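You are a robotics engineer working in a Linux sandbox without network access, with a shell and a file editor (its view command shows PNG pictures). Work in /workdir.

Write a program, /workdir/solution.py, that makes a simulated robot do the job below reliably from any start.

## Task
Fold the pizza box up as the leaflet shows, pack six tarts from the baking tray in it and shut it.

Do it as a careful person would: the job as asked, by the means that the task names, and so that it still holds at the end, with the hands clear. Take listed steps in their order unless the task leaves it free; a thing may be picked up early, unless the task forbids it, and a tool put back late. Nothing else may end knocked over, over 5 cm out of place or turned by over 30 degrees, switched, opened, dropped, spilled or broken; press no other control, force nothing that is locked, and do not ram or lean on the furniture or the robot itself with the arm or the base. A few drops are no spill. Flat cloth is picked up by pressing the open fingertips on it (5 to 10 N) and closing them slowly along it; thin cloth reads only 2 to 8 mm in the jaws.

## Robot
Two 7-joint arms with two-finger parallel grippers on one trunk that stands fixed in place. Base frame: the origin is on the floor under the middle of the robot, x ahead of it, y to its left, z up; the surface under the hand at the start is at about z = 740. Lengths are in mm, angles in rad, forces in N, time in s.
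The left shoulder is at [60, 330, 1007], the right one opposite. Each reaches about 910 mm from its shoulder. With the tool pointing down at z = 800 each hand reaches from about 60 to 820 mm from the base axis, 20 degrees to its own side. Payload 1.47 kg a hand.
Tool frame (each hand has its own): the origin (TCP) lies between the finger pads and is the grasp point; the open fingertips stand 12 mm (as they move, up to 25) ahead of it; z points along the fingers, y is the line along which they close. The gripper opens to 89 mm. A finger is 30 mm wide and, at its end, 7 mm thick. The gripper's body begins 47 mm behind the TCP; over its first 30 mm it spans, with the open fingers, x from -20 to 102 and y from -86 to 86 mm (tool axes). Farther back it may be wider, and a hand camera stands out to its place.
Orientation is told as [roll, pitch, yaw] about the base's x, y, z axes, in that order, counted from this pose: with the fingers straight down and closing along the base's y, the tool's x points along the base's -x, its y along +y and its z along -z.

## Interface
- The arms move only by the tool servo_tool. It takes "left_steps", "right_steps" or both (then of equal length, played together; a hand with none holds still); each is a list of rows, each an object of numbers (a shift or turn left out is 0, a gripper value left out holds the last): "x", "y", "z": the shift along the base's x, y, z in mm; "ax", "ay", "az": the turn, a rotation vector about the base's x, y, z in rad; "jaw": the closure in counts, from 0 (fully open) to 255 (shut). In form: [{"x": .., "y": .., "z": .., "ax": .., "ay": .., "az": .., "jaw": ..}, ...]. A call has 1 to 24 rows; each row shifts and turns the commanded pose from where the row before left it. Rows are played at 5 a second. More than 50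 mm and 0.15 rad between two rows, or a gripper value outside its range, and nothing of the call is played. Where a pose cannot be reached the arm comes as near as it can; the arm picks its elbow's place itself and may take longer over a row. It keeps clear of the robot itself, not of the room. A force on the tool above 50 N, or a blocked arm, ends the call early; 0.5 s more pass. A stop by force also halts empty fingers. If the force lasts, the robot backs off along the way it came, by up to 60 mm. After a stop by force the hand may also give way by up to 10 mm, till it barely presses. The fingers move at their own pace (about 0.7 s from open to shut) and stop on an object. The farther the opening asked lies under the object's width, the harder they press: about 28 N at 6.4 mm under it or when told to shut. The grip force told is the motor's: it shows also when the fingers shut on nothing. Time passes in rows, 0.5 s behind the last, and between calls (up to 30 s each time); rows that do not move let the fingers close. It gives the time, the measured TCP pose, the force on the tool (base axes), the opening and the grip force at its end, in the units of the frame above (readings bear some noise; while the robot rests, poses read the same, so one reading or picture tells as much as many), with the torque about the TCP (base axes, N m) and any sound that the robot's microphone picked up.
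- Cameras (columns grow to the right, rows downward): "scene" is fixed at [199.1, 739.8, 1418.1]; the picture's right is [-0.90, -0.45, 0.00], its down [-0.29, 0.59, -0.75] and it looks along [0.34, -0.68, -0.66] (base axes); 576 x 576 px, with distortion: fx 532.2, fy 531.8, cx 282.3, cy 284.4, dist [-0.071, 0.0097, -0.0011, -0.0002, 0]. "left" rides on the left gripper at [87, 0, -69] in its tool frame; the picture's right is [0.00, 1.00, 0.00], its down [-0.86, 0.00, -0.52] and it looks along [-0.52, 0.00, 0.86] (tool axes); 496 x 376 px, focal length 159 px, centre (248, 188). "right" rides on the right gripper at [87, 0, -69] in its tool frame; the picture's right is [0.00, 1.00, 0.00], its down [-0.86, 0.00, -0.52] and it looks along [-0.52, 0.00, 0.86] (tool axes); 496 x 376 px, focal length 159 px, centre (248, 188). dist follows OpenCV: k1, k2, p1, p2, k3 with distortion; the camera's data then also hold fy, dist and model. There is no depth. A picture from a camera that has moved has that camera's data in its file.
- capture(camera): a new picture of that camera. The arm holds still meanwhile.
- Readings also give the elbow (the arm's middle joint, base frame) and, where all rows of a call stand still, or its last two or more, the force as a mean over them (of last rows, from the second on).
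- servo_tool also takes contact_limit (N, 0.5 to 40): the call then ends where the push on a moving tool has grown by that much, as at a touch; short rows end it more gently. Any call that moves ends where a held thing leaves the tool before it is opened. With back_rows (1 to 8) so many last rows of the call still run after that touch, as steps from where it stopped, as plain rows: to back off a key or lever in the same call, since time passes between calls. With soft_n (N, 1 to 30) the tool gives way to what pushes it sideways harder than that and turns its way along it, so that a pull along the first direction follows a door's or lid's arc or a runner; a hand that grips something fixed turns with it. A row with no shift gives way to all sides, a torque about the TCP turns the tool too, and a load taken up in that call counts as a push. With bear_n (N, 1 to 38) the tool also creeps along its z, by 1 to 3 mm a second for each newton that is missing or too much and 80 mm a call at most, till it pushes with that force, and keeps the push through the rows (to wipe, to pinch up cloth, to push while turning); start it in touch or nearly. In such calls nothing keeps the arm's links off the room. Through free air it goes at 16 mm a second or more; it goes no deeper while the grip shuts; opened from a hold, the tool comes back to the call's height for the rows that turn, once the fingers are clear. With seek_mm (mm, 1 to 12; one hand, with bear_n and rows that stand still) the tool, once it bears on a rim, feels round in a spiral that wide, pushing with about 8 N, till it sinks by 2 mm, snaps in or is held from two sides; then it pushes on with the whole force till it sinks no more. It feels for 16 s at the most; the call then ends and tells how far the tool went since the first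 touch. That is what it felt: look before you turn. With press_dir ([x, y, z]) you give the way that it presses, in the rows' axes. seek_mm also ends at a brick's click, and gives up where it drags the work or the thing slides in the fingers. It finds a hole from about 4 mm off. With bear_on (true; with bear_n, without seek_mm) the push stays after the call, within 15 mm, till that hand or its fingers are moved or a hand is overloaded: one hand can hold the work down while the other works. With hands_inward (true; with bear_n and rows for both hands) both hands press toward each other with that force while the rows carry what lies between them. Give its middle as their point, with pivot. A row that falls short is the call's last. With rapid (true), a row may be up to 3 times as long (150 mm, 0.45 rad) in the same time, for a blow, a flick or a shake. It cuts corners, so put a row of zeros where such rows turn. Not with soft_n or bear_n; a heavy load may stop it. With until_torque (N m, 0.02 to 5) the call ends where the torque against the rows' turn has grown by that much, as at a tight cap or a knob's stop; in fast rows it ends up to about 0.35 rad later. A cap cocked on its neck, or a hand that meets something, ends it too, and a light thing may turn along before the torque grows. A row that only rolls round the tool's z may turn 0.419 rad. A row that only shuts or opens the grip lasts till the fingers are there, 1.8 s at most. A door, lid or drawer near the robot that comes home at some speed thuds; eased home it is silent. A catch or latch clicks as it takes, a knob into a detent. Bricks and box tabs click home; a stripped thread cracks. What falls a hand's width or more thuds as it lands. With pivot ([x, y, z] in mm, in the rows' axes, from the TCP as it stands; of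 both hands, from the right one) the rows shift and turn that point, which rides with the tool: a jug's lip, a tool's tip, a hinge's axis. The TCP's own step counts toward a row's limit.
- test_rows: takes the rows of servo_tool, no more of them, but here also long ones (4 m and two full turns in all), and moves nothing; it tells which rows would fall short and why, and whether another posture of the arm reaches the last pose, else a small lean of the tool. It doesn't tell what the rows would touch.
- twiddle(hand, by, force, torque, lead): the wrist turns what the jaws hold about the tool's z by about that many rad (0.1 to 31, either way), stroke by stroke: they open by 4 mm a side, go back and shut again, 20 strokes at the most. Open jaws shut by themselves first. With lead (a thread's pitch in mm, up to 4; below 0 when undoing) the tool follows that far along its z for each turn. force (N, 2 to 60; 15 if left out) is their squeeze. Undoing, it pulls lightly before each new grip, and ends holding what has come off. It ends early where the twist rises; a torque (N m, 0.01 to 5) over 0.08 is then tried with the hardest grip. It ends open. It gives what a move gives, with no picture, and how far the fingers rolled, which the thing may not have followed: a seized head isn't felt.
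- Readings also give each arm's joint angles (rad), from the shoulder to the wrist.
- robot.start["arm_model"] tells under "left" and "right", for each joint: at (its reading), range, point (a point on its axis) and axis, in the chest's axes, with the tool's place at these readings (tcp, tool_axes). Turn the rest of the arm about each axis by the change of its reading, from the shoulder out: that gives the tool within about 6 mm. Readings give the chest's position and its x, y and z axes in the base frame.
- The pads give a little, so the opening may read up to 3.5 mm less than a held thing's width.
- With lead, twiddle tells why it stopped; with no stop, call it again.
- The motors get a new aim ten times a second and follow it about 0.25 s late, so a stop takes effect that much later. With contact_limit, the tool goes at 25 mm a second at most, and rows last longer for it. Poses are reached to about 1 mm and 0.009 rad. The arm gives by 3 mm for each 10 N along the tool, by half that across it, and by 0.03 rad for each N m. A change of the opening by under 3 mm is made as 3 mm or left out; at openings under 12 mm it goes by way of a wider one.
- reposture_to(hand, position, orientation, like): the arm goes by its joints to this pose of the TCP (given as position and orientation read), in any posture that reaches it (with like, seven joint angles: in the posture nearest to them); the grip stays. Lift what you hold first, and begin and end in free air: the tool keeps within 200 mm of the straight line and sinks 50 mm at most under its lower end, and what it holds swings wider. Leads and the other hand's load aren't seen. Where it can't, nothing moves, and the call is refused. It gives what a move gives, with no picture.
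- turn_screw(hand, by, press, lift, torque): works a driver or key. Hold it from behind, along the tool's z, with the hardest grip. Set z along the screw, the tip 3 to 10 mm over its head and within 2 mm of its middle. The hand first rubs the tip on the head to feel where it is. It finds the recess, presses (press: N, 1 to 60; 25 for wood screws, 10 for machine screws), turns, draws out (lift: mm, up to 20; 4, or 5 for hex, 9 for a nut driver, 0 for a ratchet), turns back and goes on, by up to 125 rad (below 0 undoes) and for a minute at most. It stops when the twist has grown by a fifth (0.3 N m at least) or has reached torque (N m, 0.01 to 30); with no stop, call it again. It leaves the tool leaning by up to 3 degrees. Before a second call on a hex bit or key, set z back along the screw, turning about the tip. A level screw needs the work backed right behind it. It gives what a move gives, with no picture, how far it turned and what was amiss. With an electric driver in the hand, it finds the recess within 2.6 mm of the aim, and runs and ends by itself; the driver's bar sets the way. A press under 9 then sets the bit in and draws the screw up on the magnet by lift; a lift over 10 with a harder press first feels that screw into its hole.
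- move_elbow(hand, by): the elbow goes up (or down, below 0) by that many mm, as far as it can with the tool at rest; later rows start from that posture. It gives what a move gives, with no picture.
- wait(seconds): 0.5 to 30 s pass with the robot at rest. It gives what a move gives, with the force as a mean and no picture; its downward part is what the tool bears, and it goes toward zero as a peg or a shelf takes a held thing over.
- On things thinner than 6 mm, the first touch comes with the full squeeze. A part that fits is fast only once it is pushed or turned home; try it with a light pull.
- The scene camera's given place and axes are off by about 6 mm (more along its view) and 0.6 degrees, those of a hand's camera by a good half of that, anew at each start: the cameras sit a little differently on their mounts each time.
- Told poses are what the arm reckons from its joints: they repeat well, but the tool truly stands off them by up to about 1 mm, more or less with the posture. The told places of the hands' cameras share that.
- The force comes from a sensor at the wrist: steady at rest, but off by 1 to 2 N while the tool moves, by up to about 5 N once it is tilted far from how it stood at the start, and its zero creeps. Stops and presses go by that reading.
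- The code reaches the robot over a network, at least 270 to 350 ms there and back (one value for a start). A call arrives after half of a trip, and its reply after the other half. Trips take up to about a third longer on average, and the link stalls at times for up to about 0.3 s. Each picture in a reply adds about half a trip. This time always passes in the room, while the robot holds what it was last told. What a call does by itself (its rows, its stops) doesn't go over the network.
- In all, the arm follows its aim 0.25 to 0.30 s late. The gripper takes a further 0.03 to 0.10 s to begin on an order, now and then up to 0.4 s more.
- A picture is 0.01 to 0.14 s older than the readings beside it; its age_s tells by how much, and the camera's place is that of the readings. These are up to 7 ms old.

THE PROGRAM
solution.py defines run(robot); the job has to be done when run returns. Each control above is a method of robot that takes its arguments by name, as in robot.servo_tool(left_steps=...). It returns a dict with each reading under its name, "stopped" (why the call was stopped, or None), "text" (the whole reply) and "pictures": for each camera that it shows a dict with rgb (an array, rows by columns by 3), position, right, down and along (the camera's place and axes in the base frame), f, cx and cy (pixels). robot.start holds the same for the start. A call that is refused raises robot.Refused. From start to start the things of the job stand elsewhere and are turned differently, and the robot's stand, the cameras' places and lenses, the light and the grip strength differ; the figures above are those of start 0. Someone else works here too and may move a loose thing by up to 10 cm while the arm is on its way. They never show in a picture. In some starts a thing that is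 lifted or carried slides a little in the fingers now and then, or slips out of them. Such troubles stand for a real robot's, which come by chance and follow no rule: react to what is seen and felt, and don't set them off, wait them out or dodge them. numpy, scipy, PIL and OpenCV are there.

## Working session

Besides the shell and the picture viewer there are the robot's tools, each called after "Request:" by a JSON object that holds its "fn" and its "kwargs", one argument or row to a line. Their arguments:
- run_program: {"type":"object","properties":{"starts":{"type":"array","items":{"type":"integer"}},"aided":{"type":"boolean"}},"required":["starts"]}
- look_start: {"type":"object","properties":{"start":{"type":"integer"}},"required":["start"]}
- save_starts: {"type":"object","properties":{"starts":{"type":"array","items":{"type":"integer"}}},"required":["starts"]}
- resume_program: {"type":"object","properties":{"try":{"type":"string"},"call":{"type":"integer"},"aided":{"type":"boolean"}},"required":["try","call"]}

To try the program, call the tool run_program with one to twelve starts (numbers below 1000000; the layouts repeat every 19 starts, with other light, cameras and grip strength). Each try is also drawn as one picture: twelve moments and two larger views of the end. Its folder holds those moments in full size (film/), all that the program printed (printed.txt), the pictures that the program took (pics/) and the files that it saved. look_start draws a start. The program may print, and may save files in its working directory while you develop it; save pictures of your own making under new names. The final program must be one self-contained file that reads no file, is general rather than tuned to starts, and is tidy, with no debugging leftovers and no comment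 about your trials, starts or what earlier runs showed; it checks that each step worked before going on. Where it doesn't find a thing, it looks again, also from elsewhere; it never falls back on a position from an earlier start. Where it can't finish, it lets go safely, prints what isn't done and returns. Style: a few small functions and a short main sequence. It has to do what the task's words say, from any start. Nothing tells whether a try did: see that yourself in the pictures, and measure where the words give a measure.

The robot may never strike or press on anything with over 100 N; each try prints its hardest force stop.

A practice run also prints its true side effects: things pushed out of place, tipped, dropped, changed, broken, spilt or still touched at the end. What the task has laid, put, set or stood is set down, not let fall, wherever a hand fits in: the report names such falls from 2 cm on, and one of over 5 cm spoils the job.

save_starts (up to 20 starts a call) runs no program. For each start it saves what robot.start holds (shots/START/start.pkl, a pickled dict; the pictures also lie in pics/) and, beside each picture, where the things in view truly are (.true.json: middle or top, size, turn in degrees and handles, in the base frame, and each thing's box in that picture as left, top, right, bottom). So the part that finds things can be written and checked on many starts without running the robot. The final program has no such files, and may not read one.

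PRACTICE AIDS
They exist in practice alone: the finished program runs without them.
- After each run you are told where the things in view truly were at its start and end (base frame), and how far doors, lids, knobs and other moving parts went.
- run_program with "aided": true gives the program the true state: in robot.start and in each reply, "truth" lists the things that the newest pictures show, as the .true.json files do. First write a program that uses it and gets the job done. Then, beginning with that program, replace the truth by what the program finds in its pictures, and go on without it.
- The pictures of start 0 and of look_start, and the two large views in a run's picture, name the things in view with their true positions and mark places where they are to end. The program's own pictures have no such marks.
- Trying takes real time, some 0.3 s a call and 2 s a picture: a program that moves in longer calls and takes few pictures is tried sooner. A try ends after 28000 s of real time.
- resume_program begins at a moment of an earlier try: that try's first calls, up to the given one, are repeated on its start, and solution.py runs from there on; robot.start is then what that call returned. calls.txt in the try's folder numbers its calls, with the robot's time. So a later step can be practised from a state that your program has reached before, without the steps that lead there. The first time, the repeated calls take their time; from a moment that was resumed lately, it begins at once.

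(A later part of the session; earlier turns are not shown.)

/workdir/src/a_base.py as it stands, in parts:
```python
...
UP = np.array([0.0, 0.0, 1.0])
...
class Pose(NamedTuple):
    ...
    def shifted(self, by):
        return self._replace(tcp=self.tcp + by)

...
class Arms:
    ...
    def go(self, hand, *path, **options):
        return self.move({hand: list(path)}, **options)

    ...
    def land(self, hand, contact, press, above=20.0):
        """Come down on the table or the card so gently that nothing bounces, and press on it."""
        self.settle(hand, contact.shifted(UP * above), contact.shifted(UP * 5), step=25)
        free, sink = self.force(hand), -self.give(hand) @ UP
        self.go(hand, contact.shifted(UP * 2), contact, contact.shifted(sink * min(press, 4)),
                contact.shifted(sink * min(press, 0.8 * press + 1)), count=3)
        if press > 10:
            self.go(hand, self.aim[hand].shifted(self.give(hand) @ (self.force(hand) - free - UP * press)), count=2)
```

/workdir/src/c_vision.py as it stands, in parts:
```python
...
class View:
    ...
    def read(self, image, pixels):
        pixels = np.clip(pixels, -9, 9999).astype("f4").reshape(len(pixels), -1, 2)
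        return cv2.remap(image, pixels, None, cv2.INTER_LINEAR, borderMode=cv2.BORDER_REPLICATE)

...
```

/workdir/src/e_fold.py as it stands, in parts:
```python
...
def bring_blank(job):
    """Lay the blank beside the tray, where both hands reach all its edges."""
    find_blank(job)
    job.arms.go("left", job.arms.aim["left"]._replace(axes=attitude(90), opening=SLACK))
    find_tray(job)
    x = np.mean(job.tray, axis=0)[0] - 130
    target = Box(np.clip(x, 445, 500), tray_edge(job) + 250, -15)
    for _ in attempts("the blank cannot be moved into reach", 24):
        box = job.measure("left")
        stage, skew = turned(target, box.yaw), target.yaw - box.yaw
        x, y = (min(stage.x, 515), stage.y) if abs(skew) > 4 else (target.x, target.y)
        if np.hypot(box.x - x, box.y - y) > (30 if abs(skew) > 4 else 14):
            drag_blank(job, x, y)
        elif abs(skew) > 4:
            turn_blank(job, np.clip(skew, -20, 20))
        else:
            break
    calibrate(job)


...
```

```bash
cd /workdir && sed -n 68,72p runs/081_start4/calls.txt | cut -c1-900; python3 - <<'E'
import re
p='src/a_base.py'; s=open(p).read()
old=s[s.index("        self.go(hand, contact.shifted(UP * 2), contact, contact.shifted(sink * min(press, 4)),"):s.index("        if press > 10:")]
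new='''        pushes = np.linspace(0, 1, 9 if press > 10 else 4) ** 1.5 * min(press, 0.8 * press + 1)
        self.go(hand, contact.shifted(UP * 3.5), contact.shifted(UP * 2),
                *[contact.shifted(sink * push) for push in pushes], count=2)
'''
s=s.replace(old,new); open(p,'w').write(s)
p='src/e_fold.py'; s=open(p).read()
s=s.replace("x, y = (min(stage.x, 515), stage.y) if","x, y = (np.clip(stage.x, 480, 515), stage.y) if")
open(p,'w').write(s)
E
./mk "RESUME=('081_start4',1)" "STOP=2"
```

```text
68 162.9 s servo_tool
69 164.8 s servo_tool
70 168.7 s servo_tool
71 170.3 s servo_tool
72 172.2 s servo_tool
```

Request:
{"fn": "resume_program", "kwargs": {
  "try": "081_start4",
  "call": 64,
  "aided": true
}}

```text
start 4: the program ran to its end; ended at 269 s after 45 calls; force stops 0; side effects: pizza box is still touched; picture: runs/082_start4/film.png
truly, at the start (base frame, mm): pizza box middle [428.0, 122.0, 741.0], turned 25.0 degrees; tart middle [534.0, -142.0, 754.0], turned 80.0 degrees; pizza box inside top [428.0, 123.0, 743.0], turned 25.0 degrees; tart middle [601.0, -238.0, 754.0], turned -109.0 degrees; tart middle [699.0, -172.0, 754.0], turned -52.0 degrees; tart middle [616.0, -157.0, 754.0], turned -166.0 degrees; tart middle [684.0, -253.0, 754.0], turned 5.0 degrees; tart middle [519.0, -223.0, 754.0], turned 137.0 degrees; pizza box right side middle [536.0, 172.0, 741.0], turned to 0.0 degrees (shut 90.0, open 0.0); pizza box back wall middle [376.0, 234.0, 741.0], turned to -0.0 degrees (shut 90.0, open 0.0); pizza box left side middle [320.0, 71.0, 741.0], turned to 0.0 degrees (shut 90.0, open 0.0); pizza box right back ear middle [484.0, 284.0, 741.0], turned to 0.0 degrees (shut 90.0, open 0.0); pizza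 box front wall middle [481.0, 9.0, 741.0], turned to -0.0 degrees (shut 90.0, open 0.0); pizza box left back ear middle [268.0, 183.0, 741.0], turned to 0.0 degrees (shut 90.0, open 0.0); pizza box wall top middle [492.0, -14.0, 741.0], turned to 0.0 degrees (shut 90.0, open 0.0); pizza box right front ear middle [590.0, 57.0, 741.0], turned to -0.0 degrees (shut 90.0, open 0.0)
truly, at the end (base frame, mm): pizza box middle [486.0, 153.0, 741.0], turned -12.0 degrees; pizza box inside top [487.0, 155.0, 743.0], turned -12.0 degrees; pizza box front wall middle [460.0, 32.0, 742.0], turned to 0.0 degrees (shut 90.0, open 0.0); pizza box right side middle [579.0, 133.0, 764.0], turned to 94.6 degrees (shut 90.0, open 0.0); pizza box wall top middle [454.0, 6.0, 742.0], turned to -0.0 degrees (shut 90.0, open 0.0); pizza box left side middle [392.0, 174.0, 764.0], turned to 91.0 degrees (shut 90.0, open 0.0); pizza box right front ear middle [571.0, 12.0, 765.0], turned to -39.9 degrees (shut 90.0, open 0.0); pizza box inner wall middle [449.0, -18.0, 742.0], turned to -0.0 degrees (shut 90.0, open 0.0); pizza box left front ear middle [353.0, 56.0, 764.0], turned to -27.7 degrees (shut 90.0, open 0.0); pizza box left back ear middle [407.0, 294.0, 764.0], turned to -27.8 degrees (shut 90.0, open 0.0); pizza box back wall middle [513.0, 275.0, 742.0], turned to 0.1 degrees (shut 90.0, open 0.0); pizza box lid middle [538.0, 391.0, 742.0], turned to -0.1 degrees (shut 90.0, open 0.0); pizza box right back ear middle [620.0, 244.0, 765.0], turned to -39.9 degrees (shut 90.0, open 0.0); pizza box left lid wing middle [432.0, 417.0, 742.0], turned to 0.0 degrees (shut 90.0, open 0.0); pizza box right lid wing middle [646.0, 370.0, 742.0], turned to 0.0 degrees (shut 90.0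, open 0.0); pizza box lid flap middle [563.0, 503.0, 742.0], turned to 0.0 degrees (shut 90.0, open 0.0)
truly, parts that move: pizza box right side turns from 90 (shut) to 0 (open) degrees: 0 at the start, -0.1 to 158.5 on the way, 94.6 at the end; pizza box back wall turns from 90 (shut) to 0 (open) degrees: -0 at the start, -0 to 0.1 on the way, 0.1 at the end; pizza box left side turns from 90 (shut) to 0 (open) degrees: 0 at the start, 0 to 152.7 on the way, 91 at the end; pizza box right back ear turns from 90 (shut) to 0 (open) degrees: 0 at the start, -71.4 to 0.3 on the way, -39.9 at the end; pizza box front wall turns from 90 (shut) to 0 (open) degrees: -0 at the start, -0 to 0.1 on the way, 0 at the end; pizza box left back ear turns from 90 (shut) to 0 (open) degrees: 0 at the start, -52.5 to 0.2 on the way, -27.8 at the end; pizza box wall top turns from 90 (shut) to 0 (open) degrees: 0 at the start, 0 to 0 on the way, -0 at the end; pizza box right front ear turns from 90 (shut) to 0 (open) degrees: -0 at the start, -71.4 to 0.1 on the way, -39.9 at the end
```

```bash
cd /workdir && ./lg 082 | head -14; ./mk
```

```text
/workdir/runs/082_start4
=== STEP 1 fold the sides up call 64
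65  L 512,361,895 F0,0,0 w9.1    T(534,-142,754) T(601,-238,754) T(699,-172,754) T(616,-157,754) T(684,-253,754) T(519,-223,754) box=486,154,741,y-12,t0
66  R 422,54,889 F0,0,0 w9.6    
67 cap right    
   MEAS right 486.3,153.2,y-12.6  err 0.3 -0.8 -0.6  q0.95
68  R 488,97,851 F0,0,-1 w9.6    
69  R 488,97,775 F0,0,0 w9.6    
70  R 487,98,770 F1,-1,27 w2.4    
71  R 487,98,770 F1,2,30 w2.4    
72  L 475,287,890 F0,0,0 w9.1    
73 cap left    
   MEAS left 487.2,153.1,y-12.6  err 1.2 -0.9 -0.6  q0.81
74  L 475,286,891 F0,0,0 w9.1    
```

Request:
{"fn": "run_program", "kwargs": {
  "starts": [8,9,10,11,12,13],
  "aided": true
}}

```text
start 8: the program ran to its end; ended at 928 s after 397 calls; force stops 0; side effects: none; picture: runs/083_start8/film.png
truly, at the start (base frame, mm): pizza box middle [637.0, 188.0, 741.0], turned -27.0 degrees; tart middle [541.0, -202.0, 754.0], turned 144.0 degrees; pizza box inside top [638.0, 190.0, 743.0], turned -27.0 degrees; tart middle [624.0, -206.0, 754.0], turned -102.0 degrees; tart middle [708.0, -210.0, 754.0], turned 12.0 degrees; tart middle [545.0, -119.0, 754.0], turned 87.0 degrees; tart middle [628.0, -123.0, 754.0], turned -159.0 degrees; tart middle [712.0, -127.0, 754.0], turned -45.0 degrees; pizza box left front ear middle [474.0, 129.0, 741.0], turned to -0.0 degrees (shut 90.0, open 0.0); pizza box inner wall middle [557.0, 32.0, 741.0], turned to 0.0 degrees (shut 90.0, open 0.0); pizza box wall top middle [569.0, 54.0, 741.0], turned to 0.0 degrees (shut 90.0, open 0.0); pizza box front wall middle [581.0, 77.0, 741.0], turned to -0.0 degrees (shut 90.0, open 0.0); pizza box left side middle [531.0, 242.0, 741.0], turned to 0.0 degrees (shut 90.0, open 0.0); pizza box right front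 ear middle [685.0, 21.0, 741.0], turned to -0.0 degrees (shut 90.0, open 0.0); baking tray middle [626.0, -164.0, 744.0], turned 87.0 degrees; rinse arm middle [655.0, -360.0, 762.0], turned 0.0 degrees
truly, at the end (base frame, mm): pizza box inside top [436.0, 65.0, 743.0], turned -1.0 degrees; pizza box wall top middle [435.0, -35.0, 786.0], turned to 92.4 degrees (shut 90.0, open 0.0); pizza box front wall middle [434.0, -38.0, 764.0], turned to 89.4 degrees (shut 90.0, open 0.0); pizza box inner wall middle [435.0, -31.0, 764.0], turned to 86.7 degrees (shut 90.0, open 0.0); pizza box lid middle [436.0, 71.0, 783.0], turned to 94.5 degrees (shut 90.0, open 0.0); pizza box back wall middle [437.0, 166.0, 764.0], turned to 87.3 degrees (shut 90.0, open 0.0); baking tray middle [626.0, -164.0, 744.0], turned 87.0 degrees; pizza box right side middle [532.0, 62.0, 764.0], turned to 90.1 degrees (shut 90.0, open 0.0); pizza box right lid wing middle [528.0, 67.0, 766.0], turned to 87.7 degrees (shut 90.0, open 0.0); pizza box left side middle [339.0, 64.0, 764.0], turned to 90.0 degrees (shut 90.0, open 0.0); pizza box left lid wing middle [343.0, 69.0, 766.0], turned to 87.7 degrees (shut 90.0, open 0.0); rinse arm middle [655.0, -360.0, 762.0], turned 0.0 degrees; wash arm middle [655.0, -435.0, 764.0], turned 0.0 degrees
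truly, parts that move: pizza box left front ear turns from 90 (shut) to 0 (open) degrees: -0 at the start, -53.7 to 149.3 on the way, 89.6 at the end; pizza box inner wall turns from 90 (shut) to 0 (open) degrees: 0 at the start, 0 to 109.8 on the way, 86.7 at the end; pizza box wall top turns from 90 (shut) to 0 (open) degrees: 0 at the start, 0 to 98.5 on the way, 92.4 at the end; pizza box front wall turns from 90 (shut) to 0 (open) degrees: -0 at the start, -0 to 90.7 on the way, 89.4 at the end; pizza box left side turns from 90 (shut) to 0 (open) degrees: 0 at the start, -0.1 to 153 on the way, 90 at the end; pizza box right front ear turns from 90 (shut) to 0 (open) degrees: -0 at the start, -72.3 to 152.4 on the way, 89.6 at the end; pizza box back wall turns from 90 (shut) to 0 (open) degrees: -0 at the start, -2.4 to 90.5 on the way, 87.3 at the end; pizza box left back ear turns from 90 (shut) to 0 (open) degrees: 0 at the start, -53.7 to 148.9 on the way, 89.4 at the end

start 9: the program ran to its end; ended at 875 s after 385 calls; force stops 0; side effects: none; picture: runs/083_start9/film.png
truly, at the start (base frame, mm): pizza box middle [586.0, 153.0, 741.0], turned 3.0 degrees; tart middle [707.0, -206.0, 754.0], turned 12.0 degrees; pizza box inside top [586.0, 155.0, 743.0], turned 3.0 degrees; tart middle [628.0, -118.0, 754.0], turned -159.0 degrees; tart middle [711.0, -123.0, 754.0], turned -45.0 degrees; tart middle [623.0, -201.0, 754.0], turned -102.0 degrees; tart middle [539.0, -196.0, 754.0], turned 144.0 degrees; tart middle [544.0, -113.0, 754.0], turned 87.0 degrees; pizza box left side middle [467.0, 147.0, 741.0], turned to 0.0 degrees (shut 90.0, open 0.0); pizza box left back ear middle [461.0, 271.0, 741.0], turned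 to 0.0 degrees (shut 90.0, open 0.0); pizza box left front ear middle [473.0, 21.0, 741.0], turned to -0.0 degrees (shut 90.0, open 0.0); pizza box back wall middle [580.0, 277.0, 741.0], turned to -0.0 degrees (shut 90.0, open 0.0); pizza box front wall middle [592.0, 29.0, 741.0], turned to -0.0 degrees (shut 90.0, open 0.0); pizza box wall top middle [593.0, 3.0, 741.0], turned to 0.0 degrees (shut 90.0, open 0.0); pizza box inner wall middle [594.0, -22.0, 741.0], turned to 0.0 degrees (shut 90.0, open 0.0); pizza box left lid wing middle [465.0, 394.0, 741.0], turned to 0.0 degrees (shut 90.0, open 0.0)
truly, at the end (base frame, mm): pizza box inside top [437.0, 71.0, 743.0], turned 0.0 degrees; pizza box wall top middle [437.0, -30.0, 786.0], turned to 92.5 degrees (shut 90.0, open 0.0); pizza box front wall middle [437.0, -33.0, 764.0], turned to 89.4 degrees (shut 90.0, open 0.0); pizza box inner wall middle [437.0, -26.0, 764.0], turned to 86.5 degrees (shut 90.0, open 0.0); pizza box lid middle [437.0, 76.0, 783.0], turned to 94.6 degrees (shut 90.0, open 0.0); pizza box back wall middle [437.0, 172.0, 764.0], turned to 87.3 degrees (shut 90.0, open 0.0); baking tray middle [625.0, -159.0, 744.0], turned 87.0 degrees; pizza box right side middle [533.0, 69.0, 764.0], turned to 90.1 degrees (shut 90.0, open 0.0); pizza box right lid wing middle [529.0, 73.0, 766.0], turned to 87.7 degrees (shut 90.0, open 0.0); pizza box left side middle [340.0, 69.0, 764.0], turned to 90.1 degrees (shut 90.0, open 0.0); pizza box left lid wing middle [344.0, 73.0, 766.0], turned to 87.7 degrees (shut 90.0, open 0.0); rinse arm middle [655.0, -360.0, 762.0], turned 0.0 degrees; wash arm middle [655.0, -435.0, 764.0], turned 0.0 degrees; wash nozzle middle [545.0, -515.0, 764.0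], turned -90.0 degrees
truly, parts that move: pizza box left side turns from 90 (shut) to 0 (open) degrees: 0 at the start, 0 to 152.8 on the way, 90.1 at the end; pizza box left back ear turns from 90 (shut) to 0 (open) degrees: 0 at the start, -52.9 to 149.7 on the way, 89.4 at the end; pizza box left front ear turns from 90 (shut) to 0 (open) degrees: -0 at the start, -53 to 152 on the way, 89.6 at the end; pizza box back wall turns from 90 (shut) to 0 (open) degrees: -0 at the start, -2.4 to 90.5 on the way, 87.3 at the end; pizza box front wall turns from 90 (shut) to 0 (open) degrees: -0 at the start, -0 to 90.8 on the way, 89.4 at the end; pizza box wall top turns from 90 (shut) to 0 (open) degrees: 0 at the start, 0 to 98.5 on the way, 92.5 at the end; pizza box inner wall turns from 90 (shut) to 0 (open) degrees: 0 at the start, 0 to 109.9 on the way, 86.5 at the end; pizza box left lid wing turns from 90 (shut) to 0 (open) degrees: 0 at the start, -0.7 to 144.3 on the way, 87.7 at the end

start 10: the program ran to its end; ended at 1106 s after 504 calls; force stops 1, the hardest at 50 N; side effects: none; picture: runs/083_start10/film.png
truly, at the start (base frame, mm): pizza box middle [570.0, 161.0, 741.0], turned 29.0 degrees; tart middle [729.0, -85.0, 754.0], turned -30.0 degrees; pizza box inside top [569.0, 163.0, 743.0], turned 29.0 degrees; tart middle [747.0, -166.0, 754.0], turned 27.0 degrees; tart middle [665.0, -184.0, 754.0], turned -87.0 degrees; tart middle [565.0, -121.0, 754.0], turned 102.0 degrees; tart middle [647.0, -103.0, 754.0], turned -144.0 degrees; tart middle [583.0, -202.0, 754.0], turned 159.0 degrees; baking tray middle [656.0, -143.0, 744.0], turned 102.0 degrees; pizza box left back ear middle [406.0, 213.0,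 741.0], turned to 0.0 degrees (shut 90.0, open 0.0); rinse arm middle [655.0, -360.0, 762.0], turned 0.0 degrees; pizza box left side middle [465.0, 104.0, 741.0], turned to 0.0 degrees (shut 90.0, open 0.0); pizza box back wall middle [510.0, 271.0, 741.0], turned to -0.0 degrees (shut 90.0, open 0.0); pizza box left front ear middle [526.0, -7.0, 741.0], turned to -0.0 degrees (shut 90.0, open 0.0); pizza box left lid wing middle [356.0, 325.0, 741.0], turned to 0.0 degrees (shut 90.0, open 0.0); wash arm middle [655.0, -435.0, 764.0], turned 0.0 degrees
truly, at the end (base frame, mm): pizza box inside top [439.0, 101.0, 743.0], turned 0.0 degrees; pizza box wall top middle [439.0, 1.0, 786.0], turned to 90.9 degrees (shut 90.0, open 0.0); pizza box front wall middle [439.0, -3.0, 764.0], turned to 89.4 degrees (shut 90.0, open 0.0); pizza box inner wall middle [439.0, 5.0, 764.0], turned to 88.2 degrees (shut 90.0, open 0.0); pizza box lid middle [439.0, 106.0, 783.0], turned to 94.5 degrees (shut 90.0, open 0.0); pizza box back wall middle [440.0, 202.0, 764.0], turned to 87.3 degrees (shut 90.0, open 0.0); pizza box right side middle [536.0, 99.0, 764.0], turned to 90.1 degrees (shut 90.0, open 0.0); pizza box right lid wing middle [532.0, 104.0, 766.0], turned to 87.7 degrees (shut 90.0, open 0.0); pizza box left side middle [343.0, 100.0, 764.0], turned to 90.0 degrees (shut 90.0, open 0.0); pizza box left lid wing middle [347.0, 104.0, 766.0], turned to 87.7 degrees (shut 90.0, open 0.0); baking tray middle [657.0, -141.0, 744.0], turned 102.0 degrees; rinse arm middle [655.0, -360.0, 762.0], turned 0.0 degrees; wash arm middle [655.0, -435.0, 764.0], turned 0.0 degrees
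truly, parts that move: pizza box left back ear turns from 90 (shut) to 0 (open) degrees: 0 at the start, -51.7 to 150.8 on the way, 89.4 at the end; pizza box left side turns from 90 (shut) to 0 (open) degrees: 0 at the start, 0 to 152.4 on the way, 90 at the end; pizza box back wall turns from 90 (shut) to 0 (open) degrees: -0 at the start, -2.4 to 90.5 on the way, 87.3 at the end; pizza box left front ear turns from 90 (shut) to 0 (open) degrees: -0 at the start, -51.7 to 150.3 on the way, 89.6 at the end; pizza box left lid wing turns from 90 (shut) to 0 (open) degrees: 0 at the start, -1.6 to 144.1 on the way, 87.7 at the end; pizza box lid turns from 90 (shut) to 0 (open) degrees: 0 at the start, -2.6 to 94.5 on the way, 94.5 at the end; pizza box inner wall turns from 90 (shut) to 0 (open) degrees: 0 at the start, 0 to 109.7 on the way, 88.2 at the end; pizza box wall top turns from 90 (shut) to 0 (open) degrees: 0 at the start, 0 to 98.5 on the way, 90.9 at the end
Letting go: a move was stopped: stopped in row 4 (left hand): the force on the tool passed its limit at 50 N (th
Letting go: the left hand does not reach its place

start 11: the program ran to its end; ended at 921 s after 418 calls; force stops 0; side effects: none; picture: runs/083_start11/film.png
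truly, at the start (base frame, mm): pizza box middle [595.0, 336.0, 741.0], turned -16.0 degrees; tart middle [670.0, 33.0, 754.0], turned -38.0 degrees; pizza box inside top [596.0, 338.0, 743.0], turned -16.0 degrees; tart middle [591.0, -56.0, 754.0], turned -95.0 degrees; tart middle [586.0, 27.0, 754.0], turned -152.0 degrees; tart middle [507.0, -61.0, 754.0], turned 151.0 degrees; tart middle [675.0, -50.0, 754.0], turned 19.0 degrees; tart middle [502.0, 22.0, 754.0], turned 94.0 degrees; pizza box left side middle [481.0, 370.0, 741.0], turned to 0.0 degrees (shut 90.0, open 0.0); pizza box left front ear middle [445.0, 248.0, 741.0], turned to -0.0 degrees (shut 90.0, open 0.0); pizza box left back ear middle [516.0, 488.0, 741.0], turned to 0.0 degrees (shut 90.0, open 0.0); pizza box front wall middle [560.0, 217.0, 741.0], turned to -0.0 degrees (shut 90.0, open 0.0); pizza box wall top middle [553.0, 192.0, 741.0], turned to 0.0 degrees (shut 90.0, open 0.0); pizza box back wall middle [630.0, 455.0, 741.0], turned to -0.0 degrees (shut 90.0, open 0.0); rinse arm middle [605.0, -210.0, 762.0], turned 0.0 degrees; pizza box inner wall middle [545.0, 168.0, 741.0], turned to 0.0 degrees (shut 90.0, open 0.0)
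truly, at the end (base frame, mm): pizza box inside top [436.0, 214.0, 743.0], turned 0.0 degrees; pizza box wall top middle [436.0, 114.0, 786.0], turned to 92.3 degrees (shut 90.0, open 0.0); pizza box front wall middle [436.0, 110.0, 764.0], turned to 89.4 degrees (shut 90.0, open 0.0); pizza box inner wall middle [436.0, 117.0, 764.0], turned to 86.8 degrees (shut 90.0, open 0.0); baking tray middle [589.0, -14.0, 744.0], turned 94.0 degrees; pizza box lid middle [436.0, 219.0, 783.0], turned to 94.6 degrees (shut 90.0, open 0.0); pizza box back wall middle [436.0, 315.0, 764.0], turned to 87.3 degrees (shut 90.0, open 0.0); pizza box right side middle [532.0, 212.0, 764.0], turned to 90.2 degrees (shut 90.0, open 0.0); pizza box right lid wing middle [529.0, 217.0, 766.0], turned to 87.7 degrees (shut 90.0, open 0.0); pizza box left side middle [339.0, 212.0, 764.0], turned to 90.0 degrees (shut 90.0, open 0.0); pizza box left lid wing middle [343.0, 217.0, 766.0], turned to 87.7 degrees (shut 90.0, open 0.0); rinse arm middle [605.0, -210.0, 762.0], turned 0.0 degrees; wash arm middle [605.0, -285.0, 764.0], turned 0.0 degrees; wash nozzle middle [495.0, -365.0, 764.0], turned -90.0 degrees
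truly, parts that move: pizza box left side turns from 90 (shut) to 0 (open) degrees: 0 at the start, 0 to 153.3 on the way, 90 at the end; pizza box left front ear turns from 90 (shut) to 0 (open) degrees: -0 at the start, -54.8 to 148.7 on the way, 89.6 at the end; pizza box left back ear turns from 90 (shut) to 0 (open) degrees: 0 at the start, -54.8 to 148.5 on the way, 89.4 at the end; pizza box front wall turns from 90 (shut) to 0 (open) degrees: -0 at the start, -0 to 90.7 on the way, 89.4 at the end; pizza box wall top turns from 90 (shut) to 0 (open) degrees: 0 at the start, 0 to 98.5 on the way, 92.3 at the end; pizza box back wall turns from 90 (shut) to 0 (open) degrees: -0 at the start, -2.4 to 90.6 on the way, 87.3 at the end; pizza box inner wall turns from 90 (shut) to 0 (open) degrees: 0 at the start, 0 to 109.3 on the way, 86.8 at the end; pizza box lid turns from 90 (shut) to 0 (open) degrees: 0 at the start, -3 to 94.6 on the way, 94.6 at the end

start 12: the program ran to its end; ended at 871 s after 380 calls; force stops 0; side effects: none; picture: runs/083_start12/film.png
truly, at the start (base frame, mm): pizza box middle [556.0, 210.0, 741.0], turned -12.0 degrees; tart middle [652.0, -82.0, 754.0], turned -46.0 degrees; pizza box inside top [556.0, 212.0, 743.0], turned -12.0 degrees; tart middle [562.0, -158.0, 754.0], turned -103.0 degrees; tart middle [485.0, -69.0, 754.0], turned 86.0 degrees; tart middle [569.0, -76.0, 754.0], turned -160.0 degrees; tart middle [479.0, -152.0, 754.0], turned 143.0 degrees; tart middle [646.0, -165.0, 754.0], turned 11.0 degrees; pizza box left front ear middle [414.0, 110.0, 741.0], turned to -0.0 degrees (shut 90.0, open 0.0); pizza box left side middle [439.0, 234.0, 741.0], turned to 0.0 degrees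 (shut 90.0, open 0.0); pizza box front wall middle [531.0, 88.0, 741.0], turned to -0.0 degrees (shut 90.0, open 0.0); pizza box wall top middle [525.0, 63.0, 741.0], turned to 0.0 degrees (shut 90.0, open 0.0); pizza box inner wall middle [520.0, 38.0, 741.0], turned to 0.0 degrees (shut 90.0, open 0.0); baking tray middle [566.0, -117.0, 744.0], turned 86.0 degrees; rinse arm middle [605.0, -310.0, 762.0], turned 0.0 degrees; pizza box left back ear middle [465.0, 355.0, 741.0], turned to 0.0 degrees (shut 90.0, open 0.0)
truly, at the end (base frame, mm): pizza box inside top [439.0, 113.0, 743.0], turned 0.0 degrees; pizza box wall top middle [439.0, 13.0, 786.0], turned to 92.1 degrees (shut 90.0, open 0.0); pizza box front wall middle [439.0, 10.0, 764.0], turned to 89.4 degrees (shut 90.0, open 0.0); pizza box inner wall middle [439.0, 17.0, 764.0], turned to 87.0 degrees (shut 90.0, open 0.0); baking tray middle [566.0, -117.0, 744.0], turned 86.0 degrees; pizza box lid middle [439.0, 119.0, 783.0], turned to 94.6 degrees (shut 90.0, open 0.0); pizza box back wall middle [439.0, 214.0, 764.0], turned to 87.3 degrees (shut 90.0, open 0.0); pizza box right side middle [536.0, 111.0, 764.0], turned to 90.0 degrees (shut 90.0, open 0.0); pizza box right lid wing middle [532.0, 116.0, 765.0], turned to 87.7 degrees (shut 90.0, open 0.0); pizza box left side middle [343.0, 112.0, 764.0], turned to 89.9 degrees (shut 90.0, open 0.0); wash arm middle [605.0, -385.0, 764.0], turned 0.0 degrees; wash nozzle middle [495.0, -465.0, 764.0], turned -90.0 degrees; pizza box leaflet middle [844.0, 27.0, 873.0], turned -86.0 degrees
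truly, parts that move: pizza box left front ear turns from 90 (shut) to 0 (open) degrees: -0 at the start, -52.3 to 149.5 on the way, 89.6 at the end; pizza box left side turns from 90 (shut) to 0 (open) degrees: 0 at the start, 0 to 152.6 on the way, 89.9 at the end; pizza box front wall turns from 90 (shut) to 0 (open) degrees: -0 at the start, -0 to 90.7 on the way, 89.4 at the end; pizza box wall top turns from 90 (shut) to 0 (open) degrees: 0 at the start, 0 to 98.4 on the way, 92.1 at the end; pizza box inner wall turns from 90 (shut) to 0 (open) degrees: 0 at the start, 0 to 109.7 on the way, 87 at the end; pizza box left back ear turns from 90 (shut) to 0 (open) degrees: 0 at the start, -52.2 to 149.9 on the way, 89.4 at the end; pizza box right front ear turns from 90 (shut) to 0 (open) degrees: -0 at the start, -71.6 to 152.3 on the way, 89.6 at the end; pizza box back wall turns from 90 (shut) to 0 (open) degrees: -0 at the start, -2.4 to 90.6 on the way, 87.3 at the end

start 13: the program ran to its end; ended at 947 s after 412 calls; force stops 0; side effects: none; picture: runs/083_start13/film.png
truly, at the start (base frame, mm): pizza box middle [558.0, 257.0, 741.0], turned 8.0 degrees; tart middle [664.0, -35.0, 754.0], turned -159.0 degrees; pizza box inside top [557.0, 259.0, 743.0], turned 8.0 degrees; tart middle [660.0, -117.0, 754.0], turned -102.0 degrees; tart middle [748.0, -38.0, 754.0], turned -45.0 degrees; tart middle [580.0, -31.0, 754.0], turned 87.0 degrees; tart middle [744.0, -121.0, 754.0], turned 12.0 degrees; tart middle [576.0, -113.0, 754.0], turned 144.0 degrees; pizza box left side middle [440.0, 241.0, 741.0], turned to 0.0 degrees (shut 90.0, open 0.0); pizza box left back ear middle [423.0, 363.0, 741.0], turned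 to 0.0 degrees (shut 90.0, open 0.0); pizza box back wall middle [540.0, 380.0, 741.0], turned to -0.0 degrees (shut 90.0, open 0.0); pizza box left front ear middle [457.0, 115.0, 741.0], turned to -0.0 degrees (shut 90.0, open 0.0); pizza box front wall middle [575.0, 134.0, 741.0], turned to -0.0 degrees (shut 90.0, open 0.0); pizza box wall top middle [578.0, 108.0, 741.0], turned to 0.0 degrees (shut 90.0, open 0.0); pizza box left lid wing middle [415.0, 486.0, 741.0], turned to 0.0 degrees (shut 90.0, open 0.0); pizza box right side middle [676.0, 274.0, 741.0], turned to 0.0 degrees (shut 90.0, open 0.0)
truly, at the end (base frame, mm): pizza box inside top [437.0, 152.0, 743.0], turned 0.0 degrees; pizza box wall top middle [437.0, 52.0, 786.0], turned to 92.2 degrees (shut 90.0, open 0.0); pizza box front wall middle [437.0, 49.0, 764.0], turned to 89.4 degrees (shut 90.0, open 0.0); pizza box inner wall middle [437.0, 56.0, 764.0], turned to 86.9 degrees (shut 90.0, open 0.0); pizza box lid middle [437.0, 158.0, 783.0], turned to 94.7 degrees (shut 90.0, open 0.0); pizza box back wall middle [437.0, 253.0, 764.0], turned to 87.3 degrees (shut 90.0, open 0.0); pizza box right side middle [533.0, 151.0, 764.0], turned to 90.0 degrees (shut 90.0, open 0.0); pizza box right lid wing middle [530.0, 155.0, 765.0], turned to 87.7 degrees (shut 90.0, open 0.0); pizza box left side middle [340.0, 151.0, 764.0], turned to 90.0 degrees (shut 90.0, open 0.0); pizza box left lid wing middle [344.0, 155.0, 765.0], turned to 87.7 degrees (shut 90.0, open 0.0); baking tray middle [662.0, -76.0, 744.0], turned 87.0 degrees; rinse arm middle [655.0, -260.0, 762.0], turned 0.0 degrees; wash arm middle [655.0, -335.0, 764.0], turned 0.0 degrees; wash nozzle middle [545.0, -415.0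, 764.0], turned -90.0 degrees
truly, parts that move: pizza box left side turns from 90 (shut) to 0 (open) degrees: 0 at the start, 0 to 154.4 on the way, 90 at the end; pizza box left back ear turns from 90 (shut) to 0 (open) degrees: 0 at the start, -58.3 to 150.3 on the way, 89.4 at the end; pizza box back wall turns from 90 (shut) to 0 (open) degrees: -0 at the start, -2.3 to 90.6 on the way, 87.3 at the end; pizza box left front ear turns from 90 (shut) to 0 (open) degrees: -0 at the start, -58.4 to 152.2 on the way, 89.6 at the end; pizza box front wall turns from 90 (shut) to 0 (open) degrees: -0 at the start, -0 to 90.7 on the way, 89.4 at the end; pizza box wall top turns from 90 (shut) to 0 (open) degrees: 0 at the start, 0 to 98.4 on the way, 92.2 at the end; pizza box left lid wing turns from 90 (shut) to 0 (open) degrees: 0 at the start, -2.6 to 144.4 on the way, 87.7 at the end; pizza box right side turns from 90 (shut) to 0 (open) degrees: 0 at the start, -0.1 to 158.2 on the way, 90 at the end
```

```bash
cd /workdir && ./sm 083 | cut -c1-130 && ./lg 083 10 | grep -B28 -A25 'PRINT' | cut -c1-150
```

```text
## /workdir/runs/083_start10 0@0 1@73 2@136 3@181 4@217 5@247 6@305 7@308 8@480 
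87  L 341,232,765 F-1,1,4 w8.0 R 497,142,770 F-2,0,3 w8.0 STOP row 4 (left): force on tool passed its limi   box=495,199,741,y-12,
PRINT Letting go: a move was stopped: stopped in row 4 (left hand): the force on the tool passed its limit at 50 N (the readings a
PRINT Letting go: the left hand does not reach its place
=== DONE 504 {'box': '439,99,741,y0,t0', 'LS': 90, 'LB': 90, 'LF': 91, 'RS': 90, 'RB': 89, 'RF': 91, 'IW': 88, 'WT': 92, 'FW': 89,
## /workdir/runs/083_start11 0@0 1@37 2@82 3@127 4@163 5@193 6@234 7@237 8@394 
=== DONE 418 {'box': '436,212,741,y0,t0', 'LS': 89, 'LB': 90, 'LF': 91, 'RS': 90, 'RB': 89, 'RF': 91, 'IW': 86, 'WT': 92, 'FW': 89
## /workdir/runs/083_start12 0@0 1@31 2@76 3@129 4@165 5@195 6@236 7@239 8@356 
=== DONE 380 {'box': '439,112,741,y0,t0', 'LS': 90, 'LB': 90, 'LF': 90, 'RS': 90, 'RB': 89, 'RF': 90, 'IW': 86, 'WT': 92, 'FW': 89
## /workdir/runs/083_start13 0@0 1@54 2@99 3@159 4@195 5@225 6@266 7@269 8@388 
=== DONE 412 {'box': '437,151,741,y0,t0', 'LS': 89, 'LB': 90, 'LF': 90, 'RS': 90, 'RB': 90, 'RF': 90, 'IW': 86, 'WT': 92, 'FW': 89
## /workdir/runs/083_start8 0@0 1@56 2@102 3@146 4@181 5@211 6@252 7@255 8@373 
=== DONE 397 {'box': '436,63,741,y-1,t0', 'LS': 90, 'LB': 90, 'LF': 90, 'RS': 90, 'RB': 90, 'RF': 90, 'IW': 86, 'WT': 92, 'FW': 89
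## /workdir/runs/083_start9 0@0 1@43 2@88 3@133 4@168 5@198 6@239 7@242 8@361 
=== DONE 385 {'box': '437,69,741,y0,t0', 'LS': 89, 'LB': 90, 'LF': 90, 'RS': 90, 'RB': 90, 'RF': 91, 'IW': 86, 'WT': 93, 'FW': 89,
65  L 531,351,870 F0,0,0 w8.0 R 471,76,869 F0,-1,0 w8.0    
66 cap left    
67 cap right    
68  L 511,355,870 F0,0,0 w8.0 R 452,80,869 F0,-1,0 w8.0    
69 cap left    
70 cap right    
71  L 531,351,870 F0,0,0 w8.0 R 472,76,869 F-0,0,0 w8.0    
72 cap left    
73 cap right    
   CAL 494.9,198.5,y-12.0  q0.88 [array([ 1.9, -1.4,  8.2, -0.1, -0.5,  0.1]), array([ 0.3,  0.8, -9.4,  0.2, -0.5,  0.3])]
=== STEP 1 fold the sides up call 73
74  L 520,409,895 F0,0,0 w8.0    
75  R 433,98,889 F0,-0,0 w8.0    
76 cap right    
   MEAS right 495.0,198.7,y-12.0  err 1.0 -0.3 -0.0  q0.94
77  R 498,144,851 F-1,0,1 w8.0    
78  R 498,143,776 F-1,0,1 w8.0    
79  R 498,143,770 F-2,2,28 w8.0    
80  R 498,143,770 F0,1,29 w8.0    
81  L 483,335,890 F0,0,0 w8.0    
82 cap left    
   MEAS left 495.0,199.1,y-12.1  err 1.0 0.1 -0.1  q0.81
83  L 483,335,890 F0,0,0 w8.0    
84 cap left    
   MEAS left 495.0,199.3,y-12.0  err 1.0 0.3 -0.0 ('side', -1)=-0 q0.87
85  L 336,233,770 F0,0,0 w8.0    
86  L 336,234,765 F1,-1,3 w8.0    
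87  L 341,232,765 F-1,1,4 w8.0 R 497,142,770 F-2,0,3 w8.0 STOP row 4 (left): force on tool passed its limi   box=495,199,741,y-12,t0
PRINT Letting go: a move was stopped: stopped in row 4 (left hand): the force on the tool passed its limit at 50 N (the readings are from after the st
88  L 341,232,767 F0,0,0 w8.0    
89  L 340,233,939 F0,0,0 w8.0    
90  R 497,142,771 F-1,0,1 w8.0    
91  R 481,79,939 F-1,0,1 w8.0    
92  L 518,408,894 F0,0,0 w8.0    
93  R 432,100,889 F-0,0,0 w8.0    
94 cap right    
   MEAS right 495.2,199.1,y-12.0  err 0.2 0.1 -0.0  q0.96
95  R 498,146,850 F-1,1,1 w8.0    
96  R 498,145,775 F-2,0,1 w8.0    
97  R 498,143,770 F-2,2,28 w8.0    
98  R 498,143,770 F0,2,29 w8.0    
99  L 482,334,890 F0,0,0 w8.0    
100 cap left    
   MEAS left 495.1,199.1,y-12.1  err 0.1 0.1 -0.1  q0.85
101  L 482,334,889 F0,0,0 w8.0    
102 cap left    
   MEAS left 495.3,199.0,y-12.0  err 0.3 0.0 0.0 ('side', -1)=-0 q0.86
103  L 335,232,768 F0,0,0 w8.0    
104  L 336,233,765 F0,0,2 w8.0    
105  L 342,232,765 F-12,4,6 w8.0 R 497,144,770 F7,0,28 w9.6    
106  L 360,228,801 F-14,4,10 w8.0 R 496,145,769 F10,-1,29 w10.0    LS=53
107  L 334,233,768 F0,0,0 w8.0 R 497,144,770 F-2,1,30 w8.4    LS=23
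108  L 346,282,769 F0,0,0 w8.0 R 496,144,770 F7,0,29 w9.2    
109  L 413,268,795 F-6,1,0 w8.0    LS=122
--
231  R 540,151,779 F-2,0,0 w9.6    box=493,245,767,y25,t14
232  L 312,637,855 F-1,1,0 w80.0    
233  L 337,583,844 F-1,1,-0 w80.0    
234  L 336,584,844 F0,0,0 w3.2    box=493,246,767,y25,t14
235  L 339,580,861 F0,-1,-2 w3.2 R 538,154,779 F-2,2,1 w9.6    LID=3 box=493,247,760,y25,t10
236  L 341,575,865 F-1,0,-1 w3.2 R 537,157,779 F-1,1,0 w9.6    LID=8 box=492,248,752,y25,t6
237  L 344,569,867 F-1,1,-1 w3.2 R 535,160,779 F-1,0,0 w9.6    LID=12 box=491,249,744,y25,t1
238  L 361,531,927 F-1,2,-1 w2.8 R 535,160,779 F-0,-1,0 w9.6    LID=14 box=491,248,743,y25,t1
239  L 385,481,976 F-1,2,0 w2.8 R 535,160,779 F0,-1,0 w9.6    
240  L 414,422,1008 F-1,2,0 w3.2 R 535,160,779 F0,0,0 w9.6    box=492,249,743,y25,t1
241  L 444,357,1022 F-2,1,0 w3.2 R 535,160,779 F0,0,0 w9.6    LID=12
242  L 465,311,1020 F-1,1,0 w3.2 R 535,160,779 F-1,-0,2 w9.6    box=492,248,742,y25,t1
243 wait    LID=10 box=492,248,742,y25,t0
244  L 371,511,950 F-1,0,-1 w3.2    LID=1 box=491,249,742,y25,t0
245  L 354,548,995 F-1,1,0 w60.0    box=492,249,742,y25,t0
246  L 402,350,1010 F-1,1,0 w9.2    
247 cap left    
   MEAS left 493.3,248.7,y25.2  err 1.3 -0.3 0.2 back=32 q0.91
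=== STEP 5 fold the wings and the flap call 247
248  R 535,160,779 F-1,0,0 w9.6    box=463,227,742,y46,t0
249  L 343,291,1009 F-1,0,0 w9.2    
250 cap left    box=464,227,742,y46,t0
   MEAS left 465.3,227.9,y46.0  err 1.3 0.9 0.0 back=31 ('wing', 1)=-1 q0.87
251  L 393,540,933 F-1,1,1 w70.4    box=463,227,742,y46,t0
252  L 378,508,836 F-1,1,0 w70.4    
253  L 378,508,836 F-1,1,0 w3.2    RW=-2
254  L 410,476,867 F-1,2,2 w3.2 R 535,160,779 F0,-1,0 w9.6    LID=4 RW=132 box=483,243,742,y31,t0
255  L 410,476,867 F-1,2,2 w3.2 R 535,160,779 F-1,-1,0 w9.6    box=483,244,742,y31,t0
PRINT Letting go: the left hand does not reach its place
256  L 410,476,869 F-1,1,0 w30.0    LID=-2 RW=70
257  L 362,440,939 F-0,1,0 w30.0    
258  R 535,160,781 F-1,0,0 w29.6    WT=92 box=483,244,741,y31,t0
259  R 534,160,940 F-1,0,0 w29.6    
260  R 516,122,1009 F-1,0,0 w9.2    BW=29
261 cap right    
   MEAS right 486.0,242.5,y30.6  err 3.0 -1.5 -0.4  q0.93
262  R 536,157,827 F-1,0,0 w40.0    
263  R 535,158,778 F-1,0,0 w40.0    
264  R 535,158,778 F-1,0,0 w9.6    IW=88 box=484,243,742,y30,t0
265  R 535,160,778 F-1,0,0 w9.6    box=464,228,742,y45,t0
266  L 342,290,1010 F-1,1,0 w8.0    
267 cap left    
   MEAS left 465.5,228.4,y45.7  err 1.5 0.4 0.7 back=27 ('wing', 1)=67 q0.88
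268  L 380,483,989 F-1,1,0 w70.0    
269  L 369,475,867 F-1,1,0 w70.0    
270  L 370,475,867 F-2,2,1 w3.2    RW=67 box=464,227,742,y45,t0
271  L 407,486,851 F0,4,2 w3.2 R 536,159,779 F-1,-3,0 w9.6    LID=1 RW=145 box=485,244,742,y30,t0
272 wait    
273  L 382,473,870 F-1,1,2 w3.2 R 535,160,779 F0,0,0 w9.6    LID=-1 RW=86 box=469,232,742,y42,t0
274  L 382,473,870 F-1,1,0 w30.0    box=468,232,742,y42,t0
275  L 396,466,969 F-0,1,0 w30.0    
276  L 354,302,1009 F-1,1,0 w8.0    
277 cap left    
   MEAS left 470.1,232.8,y42.2  err 2.1 0.8 0.2 back=27 ('wing', 1)=82 q0.89
```

```bash
cd /workdir && ./lg 083 10 | sed -n '/STEP 7/,/STEP 8/p' | cut -c1-110 | grep -v 'cap right *$' | head -130
```

```text
=== STEP 7 pack the tarts call 308
309  L 389,431,1040 F-1,1,0 w8.0    
310  R 440,2,850 F-1,0,0 w40.4 g0.0    
311  R 400,-10,1010 F-1,0,0 w8.8    
   MEAS right 441.0,99.9,y-0.3  err 2.0 -0.1 -0.3  q0.94
314  R 595,-169,969 F-1,0,0 w8.8    
316  R 604,-89,970 F-1,0,0 w8.8    
318  R 567,-122,845 F-1,0,0 w70.0    
320  R 567,-123,798 F-0,0,0 w70.0    
322  R 567,-123,769 F-1,0,0 w70.0    
323  R 567,-123,770 F-2,-0,1 w46.0 g6.4 STOP row 4 (right): held thing left tool; comman   
324  L 390,430,1040 F-1,1,0 w8.0 R 567,-121,770 F-1,0,0 w54.4 STOP row 1 (right): held thing left tool; comman
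325  L 390,430,1039 F-1,1,0 w8.0 R 566,-122,770 F-1,0,0 w46.4 g3.9 STOP row 1 (right): held thing left tool; c
326  L 390,430,1039 F-1,1,0 w8.0 R 566,-122,770 F-1,0,0 w44.8 g2.1    
327  R 566,-122,825 F-1,0,0 w44.8 g1.8    T(565,-123,809) 
328  R 497,150,798 F-1,0,0 w44.8 g2.2    T(496,150,782) BW=31
329  R 497,149,768 F-2,0,3 w44.8 g2.9    T(496,150,753) 
330  R 497,150,767 F-1,0,0 w60.4    
331  R 496,149,850 F-1,0,0 w60.4    
332  R 400,-9,1010 F-1,0,0 w8.8    
   MEAS right 441.2,99.7,y-0.3  err 2.2 -0.3 -0.3  q0.95
335  R 594,-168,970 F-1,0,0 w8.8    
337  R 604,-87,970 F-1,0,0 w8.8    
339  R 584,-200,846 F-1,0,0 w70.0    
341  R 585,-202,798 F-1,0,0 w70.0    
343  R 586,-202,770 F-1,0,0 w70.0    
344  R 586,-202,770 F-1,0,0 w47.2 g0.5 STOP row 4 (right): held thing left tool; comman   
345  L 389,430,1040 F-1,1,0 w8.0 R 585,-204,770 F-1,0,2 w47.6 g5.6 STOP row 1 (right): held thing left tool; c
346  L 389,430,1040 F-1,1,0 w8.0 R 585,-202,769 F-1,0,0 w45.6 g0.7 STOP row 1 (right): held thing left tool; c
347  L 389,430,1040 F-1,1,0 w8.0 R 585,-203,769 F-1,0,0 w45.6 g0.9    
348  R 586,-203,769 F-1,0,0 w70.4    
349  R 585,-202,849 F-1,0,0 w70.4    
350  R 400,-10,1009 F-1,0,0 w8.8    
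   MEAS right 441.1,99.7,y-0.3  err 2.1 -0.3 -0.3  q0.99
353  R 594,-169,969 F-1,0,0 w8.8    
355  R 603,-88,970 F-1,0,0 w8.8    
357  R 586,-200,845 F-1,0,0 w70.4    
359  R 585,-206,797 F-1,0,0 w70.4    
361  R 586,-205,769 F-1,0,0 w70.4    
362  R 586,-206,771 F-1,-1,3 w45.2 g2.4    
363  R 586,-205,825 F-1,0,0 w45.2 g1.4    T(584,-205,808) 
364  R 385,149,798 F-1,0,0 w45.2 g2.3    T(383,149,781) 
365  R 385,150,768 F-1,0,2 w45.2 g2.1    T(384,150,753) 
366  R 385,149,767 F-1,0,0 w60.0    
367  R 385,150,849 F-1,0,0 w60.0    
368  R 400,-9,1009 F-1,1,0 w7.6    
   MEAS right 441.2,100.1,y-0.2  err 2.2 0.1 -0.2  q0.99
371  R 593,-168,969 F-1,0,0 w7.6    
373  R 603,-87,970 F-1,0,0 w7.6    
375  R 648,-100,845 F-1,0,0 w70.0    
377  R 648,-99,798 F-1,0,0 w70.0    T(600,-127,754) 
379  R 648,-99,850 F-1,0,0 w70.0    
380  R 400,-10,1009 F-1,0,0 w8.4    
   MEAS right 441.3,99.9,y-0.3  err 2.3 -0.1 -0.3  q0.95
383  R 593,-168,969 F-1,0,0 w8.4    
385  R 602,-88,969 F-1,0,0 w8.4    
387  R 600,-125,844 F-1,0,0 w70.4    
389  R 600,-126,797 F-1,0,0 w70.4    
391  R 601,-126,769 F-1,0,0 w70.4    
392  R 601,-126,769 F-1,0,1 w47.6 g12.0 STOP row 4 (right): held thing left tool; comman   
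393  L 389,430,1040 F-1,1,0 w8.0 R 603,-126,770 F-0,0,1 w46.0 g7.5 STOP row 1 (right): held thing left tool; c
394  L 389,430,1040 F-1,1,0 w8.0 R 603,-126,771 F-1,0,0 w44.0 g0.0    
395  R 603,-126,769 F-1,0,0 w70.0    
396  R 602,-127,849 F-1,0,0 w70.0    
397  R 400,-9,1009 F-1,0,0 w8.4    
   MEAS right 441.1,99.8,y-0.4  err 2.1 -0.2 -0.4  q0.96
400  R 594,-168,969 F-1,0,0 w8.4    
402  R 604,-88,969 F-1,0,0 w8.4    
404  R 600,-125,844 F-1,0,0 w70.4    
406  R 602,-126,797 F-1,0,0 w70.4    
408  R 604,-126,769 F-1,0,0 w70.4    
409  R 603,-126,769 F-1,0,1 w46.4 g6.8 STOP row 4 (right): held thing left tool; comman   
410  L 389,430,1040 F-1,1,0 w8.0 R 604,-126,769 F-0,1,1 w46.4 g8.4 STOP row 1 (right): held thing left tool; c
411  L 389,430,1040 F-1,1,0 w8.0 R 603,-126,770 F-1,0,0 w47.6 g7.1 STOP row 1 (right): held thing left tool; c
412  L 389,430,1040 F-1,1,0 w8.0 R 603,-127,770 F-1,0,0 w45.2 g2.4    
413  R 604,-126,825 F-1,0,0 w45.2 g2.8    T(602,-127,809) 
414  R 441,129,798 F-1,0,0 w45.2 g2.5    T(439,129,782) 
415  R 441,129,769 F-1,0,0 w45.2 g2.8 STOP row 7 (right): force on tool changed by as    T(439,129,753) 
416  L 389,430,1040 F-1,1,0 w8.0    
417  R 441,129,769 F-1,0,0 w59.6    
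418  R 441,128,849 F-1,0,0 w59.6    
419  R 401,-10,1009 F-1,0,0 w9.2    
   MEAS right 441.5,99.7,y-0.3  err 2.5 -0.3 -0.3  q0.97
422  R 594,-169,970 F-1,0,0 w9.2    
424  R 604,-88,970 F-1,0,0 w9.2    
426  R 667,-181,846 F0,0,0 w70.4    
428  R 667,-180,798 F-1,0,0 w70.4    
430  R 668,-181,770 F-1,0,0 w70.4    
431  R 669,-181,771 F-1,0,2 w45.6 g2.0    
432  R 669,-181,825 F-1,0,0 w45.6 g2.9    T(666,-182,808) 
433  R 498,74,799 F-1,0,0 w45.6 g2.3    T(496,74,782) 
434  R 498,75,769 F-1,1,2 w45.6 g2.9    T(496,75,753) 
435  R 497,74,768 F-1,0,0 w59.6    
436  R 498,73,850 F0,0,0 w59.6    
437  R 401,-10,1011 F-0,0,0 w8.8    
   MEAS right 441.3,99.6,y-0.3  err 2.3 -0.4 -0.3  q0.99
440  R 595,-170,970 F-1,0,0 w8.8    
442  R 605,-89,970 F-1,0,0 w8.8    
444  R 729,-82,847 F-0,0,0 w70.0    
446  R 731,-82,800 F0,0,0 w70.0    
448  R 730,-83,773 F-1,0,0 w70.0    
449  R 730,-83,773 F-0,0,1 w47.6 g7.5 STOP row 4 (right): held thing left tool; comman   
450  L 389,430,1040 F-1,1,0 w8.0 R 730,-83,772 F0,0,0 w46.4 g4.5 STOP row 1 (right): held thing left tool; com
451  L 389,430,1040 F-1,1,0 w8.0 R 730,-82,771 F-0,0,0 w45.6 g2.3    
452  R 729,-82,826 F-1,0,-1 w45.6 g2.5    T(731,-83,809) 
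453  R 382,74,799 F0,0,0 w45.6 g1.3    T(384,74,782) 
454  R 383,74,770 F-1,1,2 w46.0 g3.1    T(384,74,753) 
455  R 383,73,769 F-1,0,0 w60.4    
456  R 383,72,849 F0,0,0 w60.4    
457  R 401,-11,1009 F-1,0,0 w8.8    
   MEAS right 441.4,100.0,y-0.2  err 2.4 -0.0 -0.2  q0.95
460  R 593,-169,970 F-1,0,0 w8.8    
462  R 603,-89,969 F-1,0,0 w8.8    
464  R 746,-164,846 F-1,0,0 w70.0    
466  R 747,-163,800 F-1,0,0 w70.0    
468  R 746,-164,771 F0,0,0 w70.0    
469  R 746,-164,771 F-1,0,0 w47.6 g1.1 STOP row 4 (right): held thing left tool; comman   
470  L 389,430,1040 F-1,1,0 w8.0 R 747,-164,772 F-0,0,0 w46.0 g3.0 STOP row 1 (right): held thing left tool; c
471  L 389,430,1040 F-1,1,0 w8.0 R 747,-164,772 F-1,0,1 w44.4 g1.9    
472  R 747,-163,827 F0,0,0 w44.4 g2.1    T(750,-164,809) 
473  R 439,54,800 F-1,0,0 w44.4 g2.0    T(441,55,782) 
474  R 439,54,770 F0,0,0 w44.4 g2.3 STOP row 7 (right): force on tool changed by as    T(441,55,753) 
475  L 389,430,1040 F-1,1,0 w8.0    
476  R 439,55,770 F0,0,0 w60.0    
477  R 439,54,849 F0,0,0 w60.0    
478  R 400,-10,1009 F-1,0,0 w8.4    
   MEAS right 441.4,100.0,y-0.2  err 2.4 -0.0 -0.2  q0.93
=== STEP 8 shut the lid call 480
```

```bash
cd /workdir && for d in runs/079_* runs/081_* runs/083_*; do echo "$d: $(sed -n '/STEP 1/,$p' $d/log.txt | grep -E 'T\([-0-9]+,[-0-9]+,75[3-6]' | grep -v 'w4[3-9]' | grep -v STOP | cut -c1-90 | head -3 | tr '\n' '|') held-left: $(grep -c 'held thing' $d/log.txt) maxg: $(grep -oE 'w4[3-9]\.[0-9] g[0-9.]+' $d/log.txt | cut -dg -f2 | sort -n | tail -1) takes: $(sed -n '/STEP 7/,/STEP 8/p' $d/log.txt | grep -c MEAS)"; done
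```

```text
runs/079_start0: 303  R 577,-120,798 F0,0,0 w70.4    T(522,-155,754) |304 cap right    T(498,-170,754) | held-left: 6 maxg: 4.1 takes: 8
runs/079_start6: 311  R 519,-61,798 F0,0,0 w70.0    T(531,-35,754) | held-left: 4 maxg: 3.0 takes: 8
runs/079_start7: 310  R 630,-80,799 F0,0,0 w70.4    T(637,-128,754) | held-left: 4 maxg: 5.9 takes: 8
runs/081_start1: 308  R 552,-159,798 F-1,0,1 w69.9    T(483,-133,754) | held-left: 5 maxg: 2.9 takes: 9
runs/081_start2:  held-left: 5 maxg: 8.0 takes: 7
runs/081_start3:  held-left: 4 maxg: 3.3 takes: 7
runs/081_start4: 351  R 616,-155,797 F-1,0,-1 w69.6    T(552,-150,754) |352 cap right    T(545,-149,754) | held-left: 4 maxg: 4.2 takes: 8
runs/081_start5: 323  R 659,-29,798 F1,-1,0 w70.4    T(570,-53,754) | held-left: 4 maxg: 3.2 takes: 8
runs/081_start8:  held-left: 0 maxg:  takes: 0
runs/083_start10: 377  R 648,-99,798 F-1,0,0 w70.0    T(600,-127,754) | held-left: 18 maxg: 12.0 takes: 10
runs/083_start11:  held-left: 5 maxg: 3.8 takes: 9
runs/083_start12:  held-left: 4 maxg: 2.9 takes: 7
runs/083_start13:  held-left: 4 maxg: 5.8 takes: 7
runs/083_start8:  held-left: 2 maxg: 3.1 takes: 7
runs/083_start9:  held-left: 2 maxg: 3.0 takes: 7
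```

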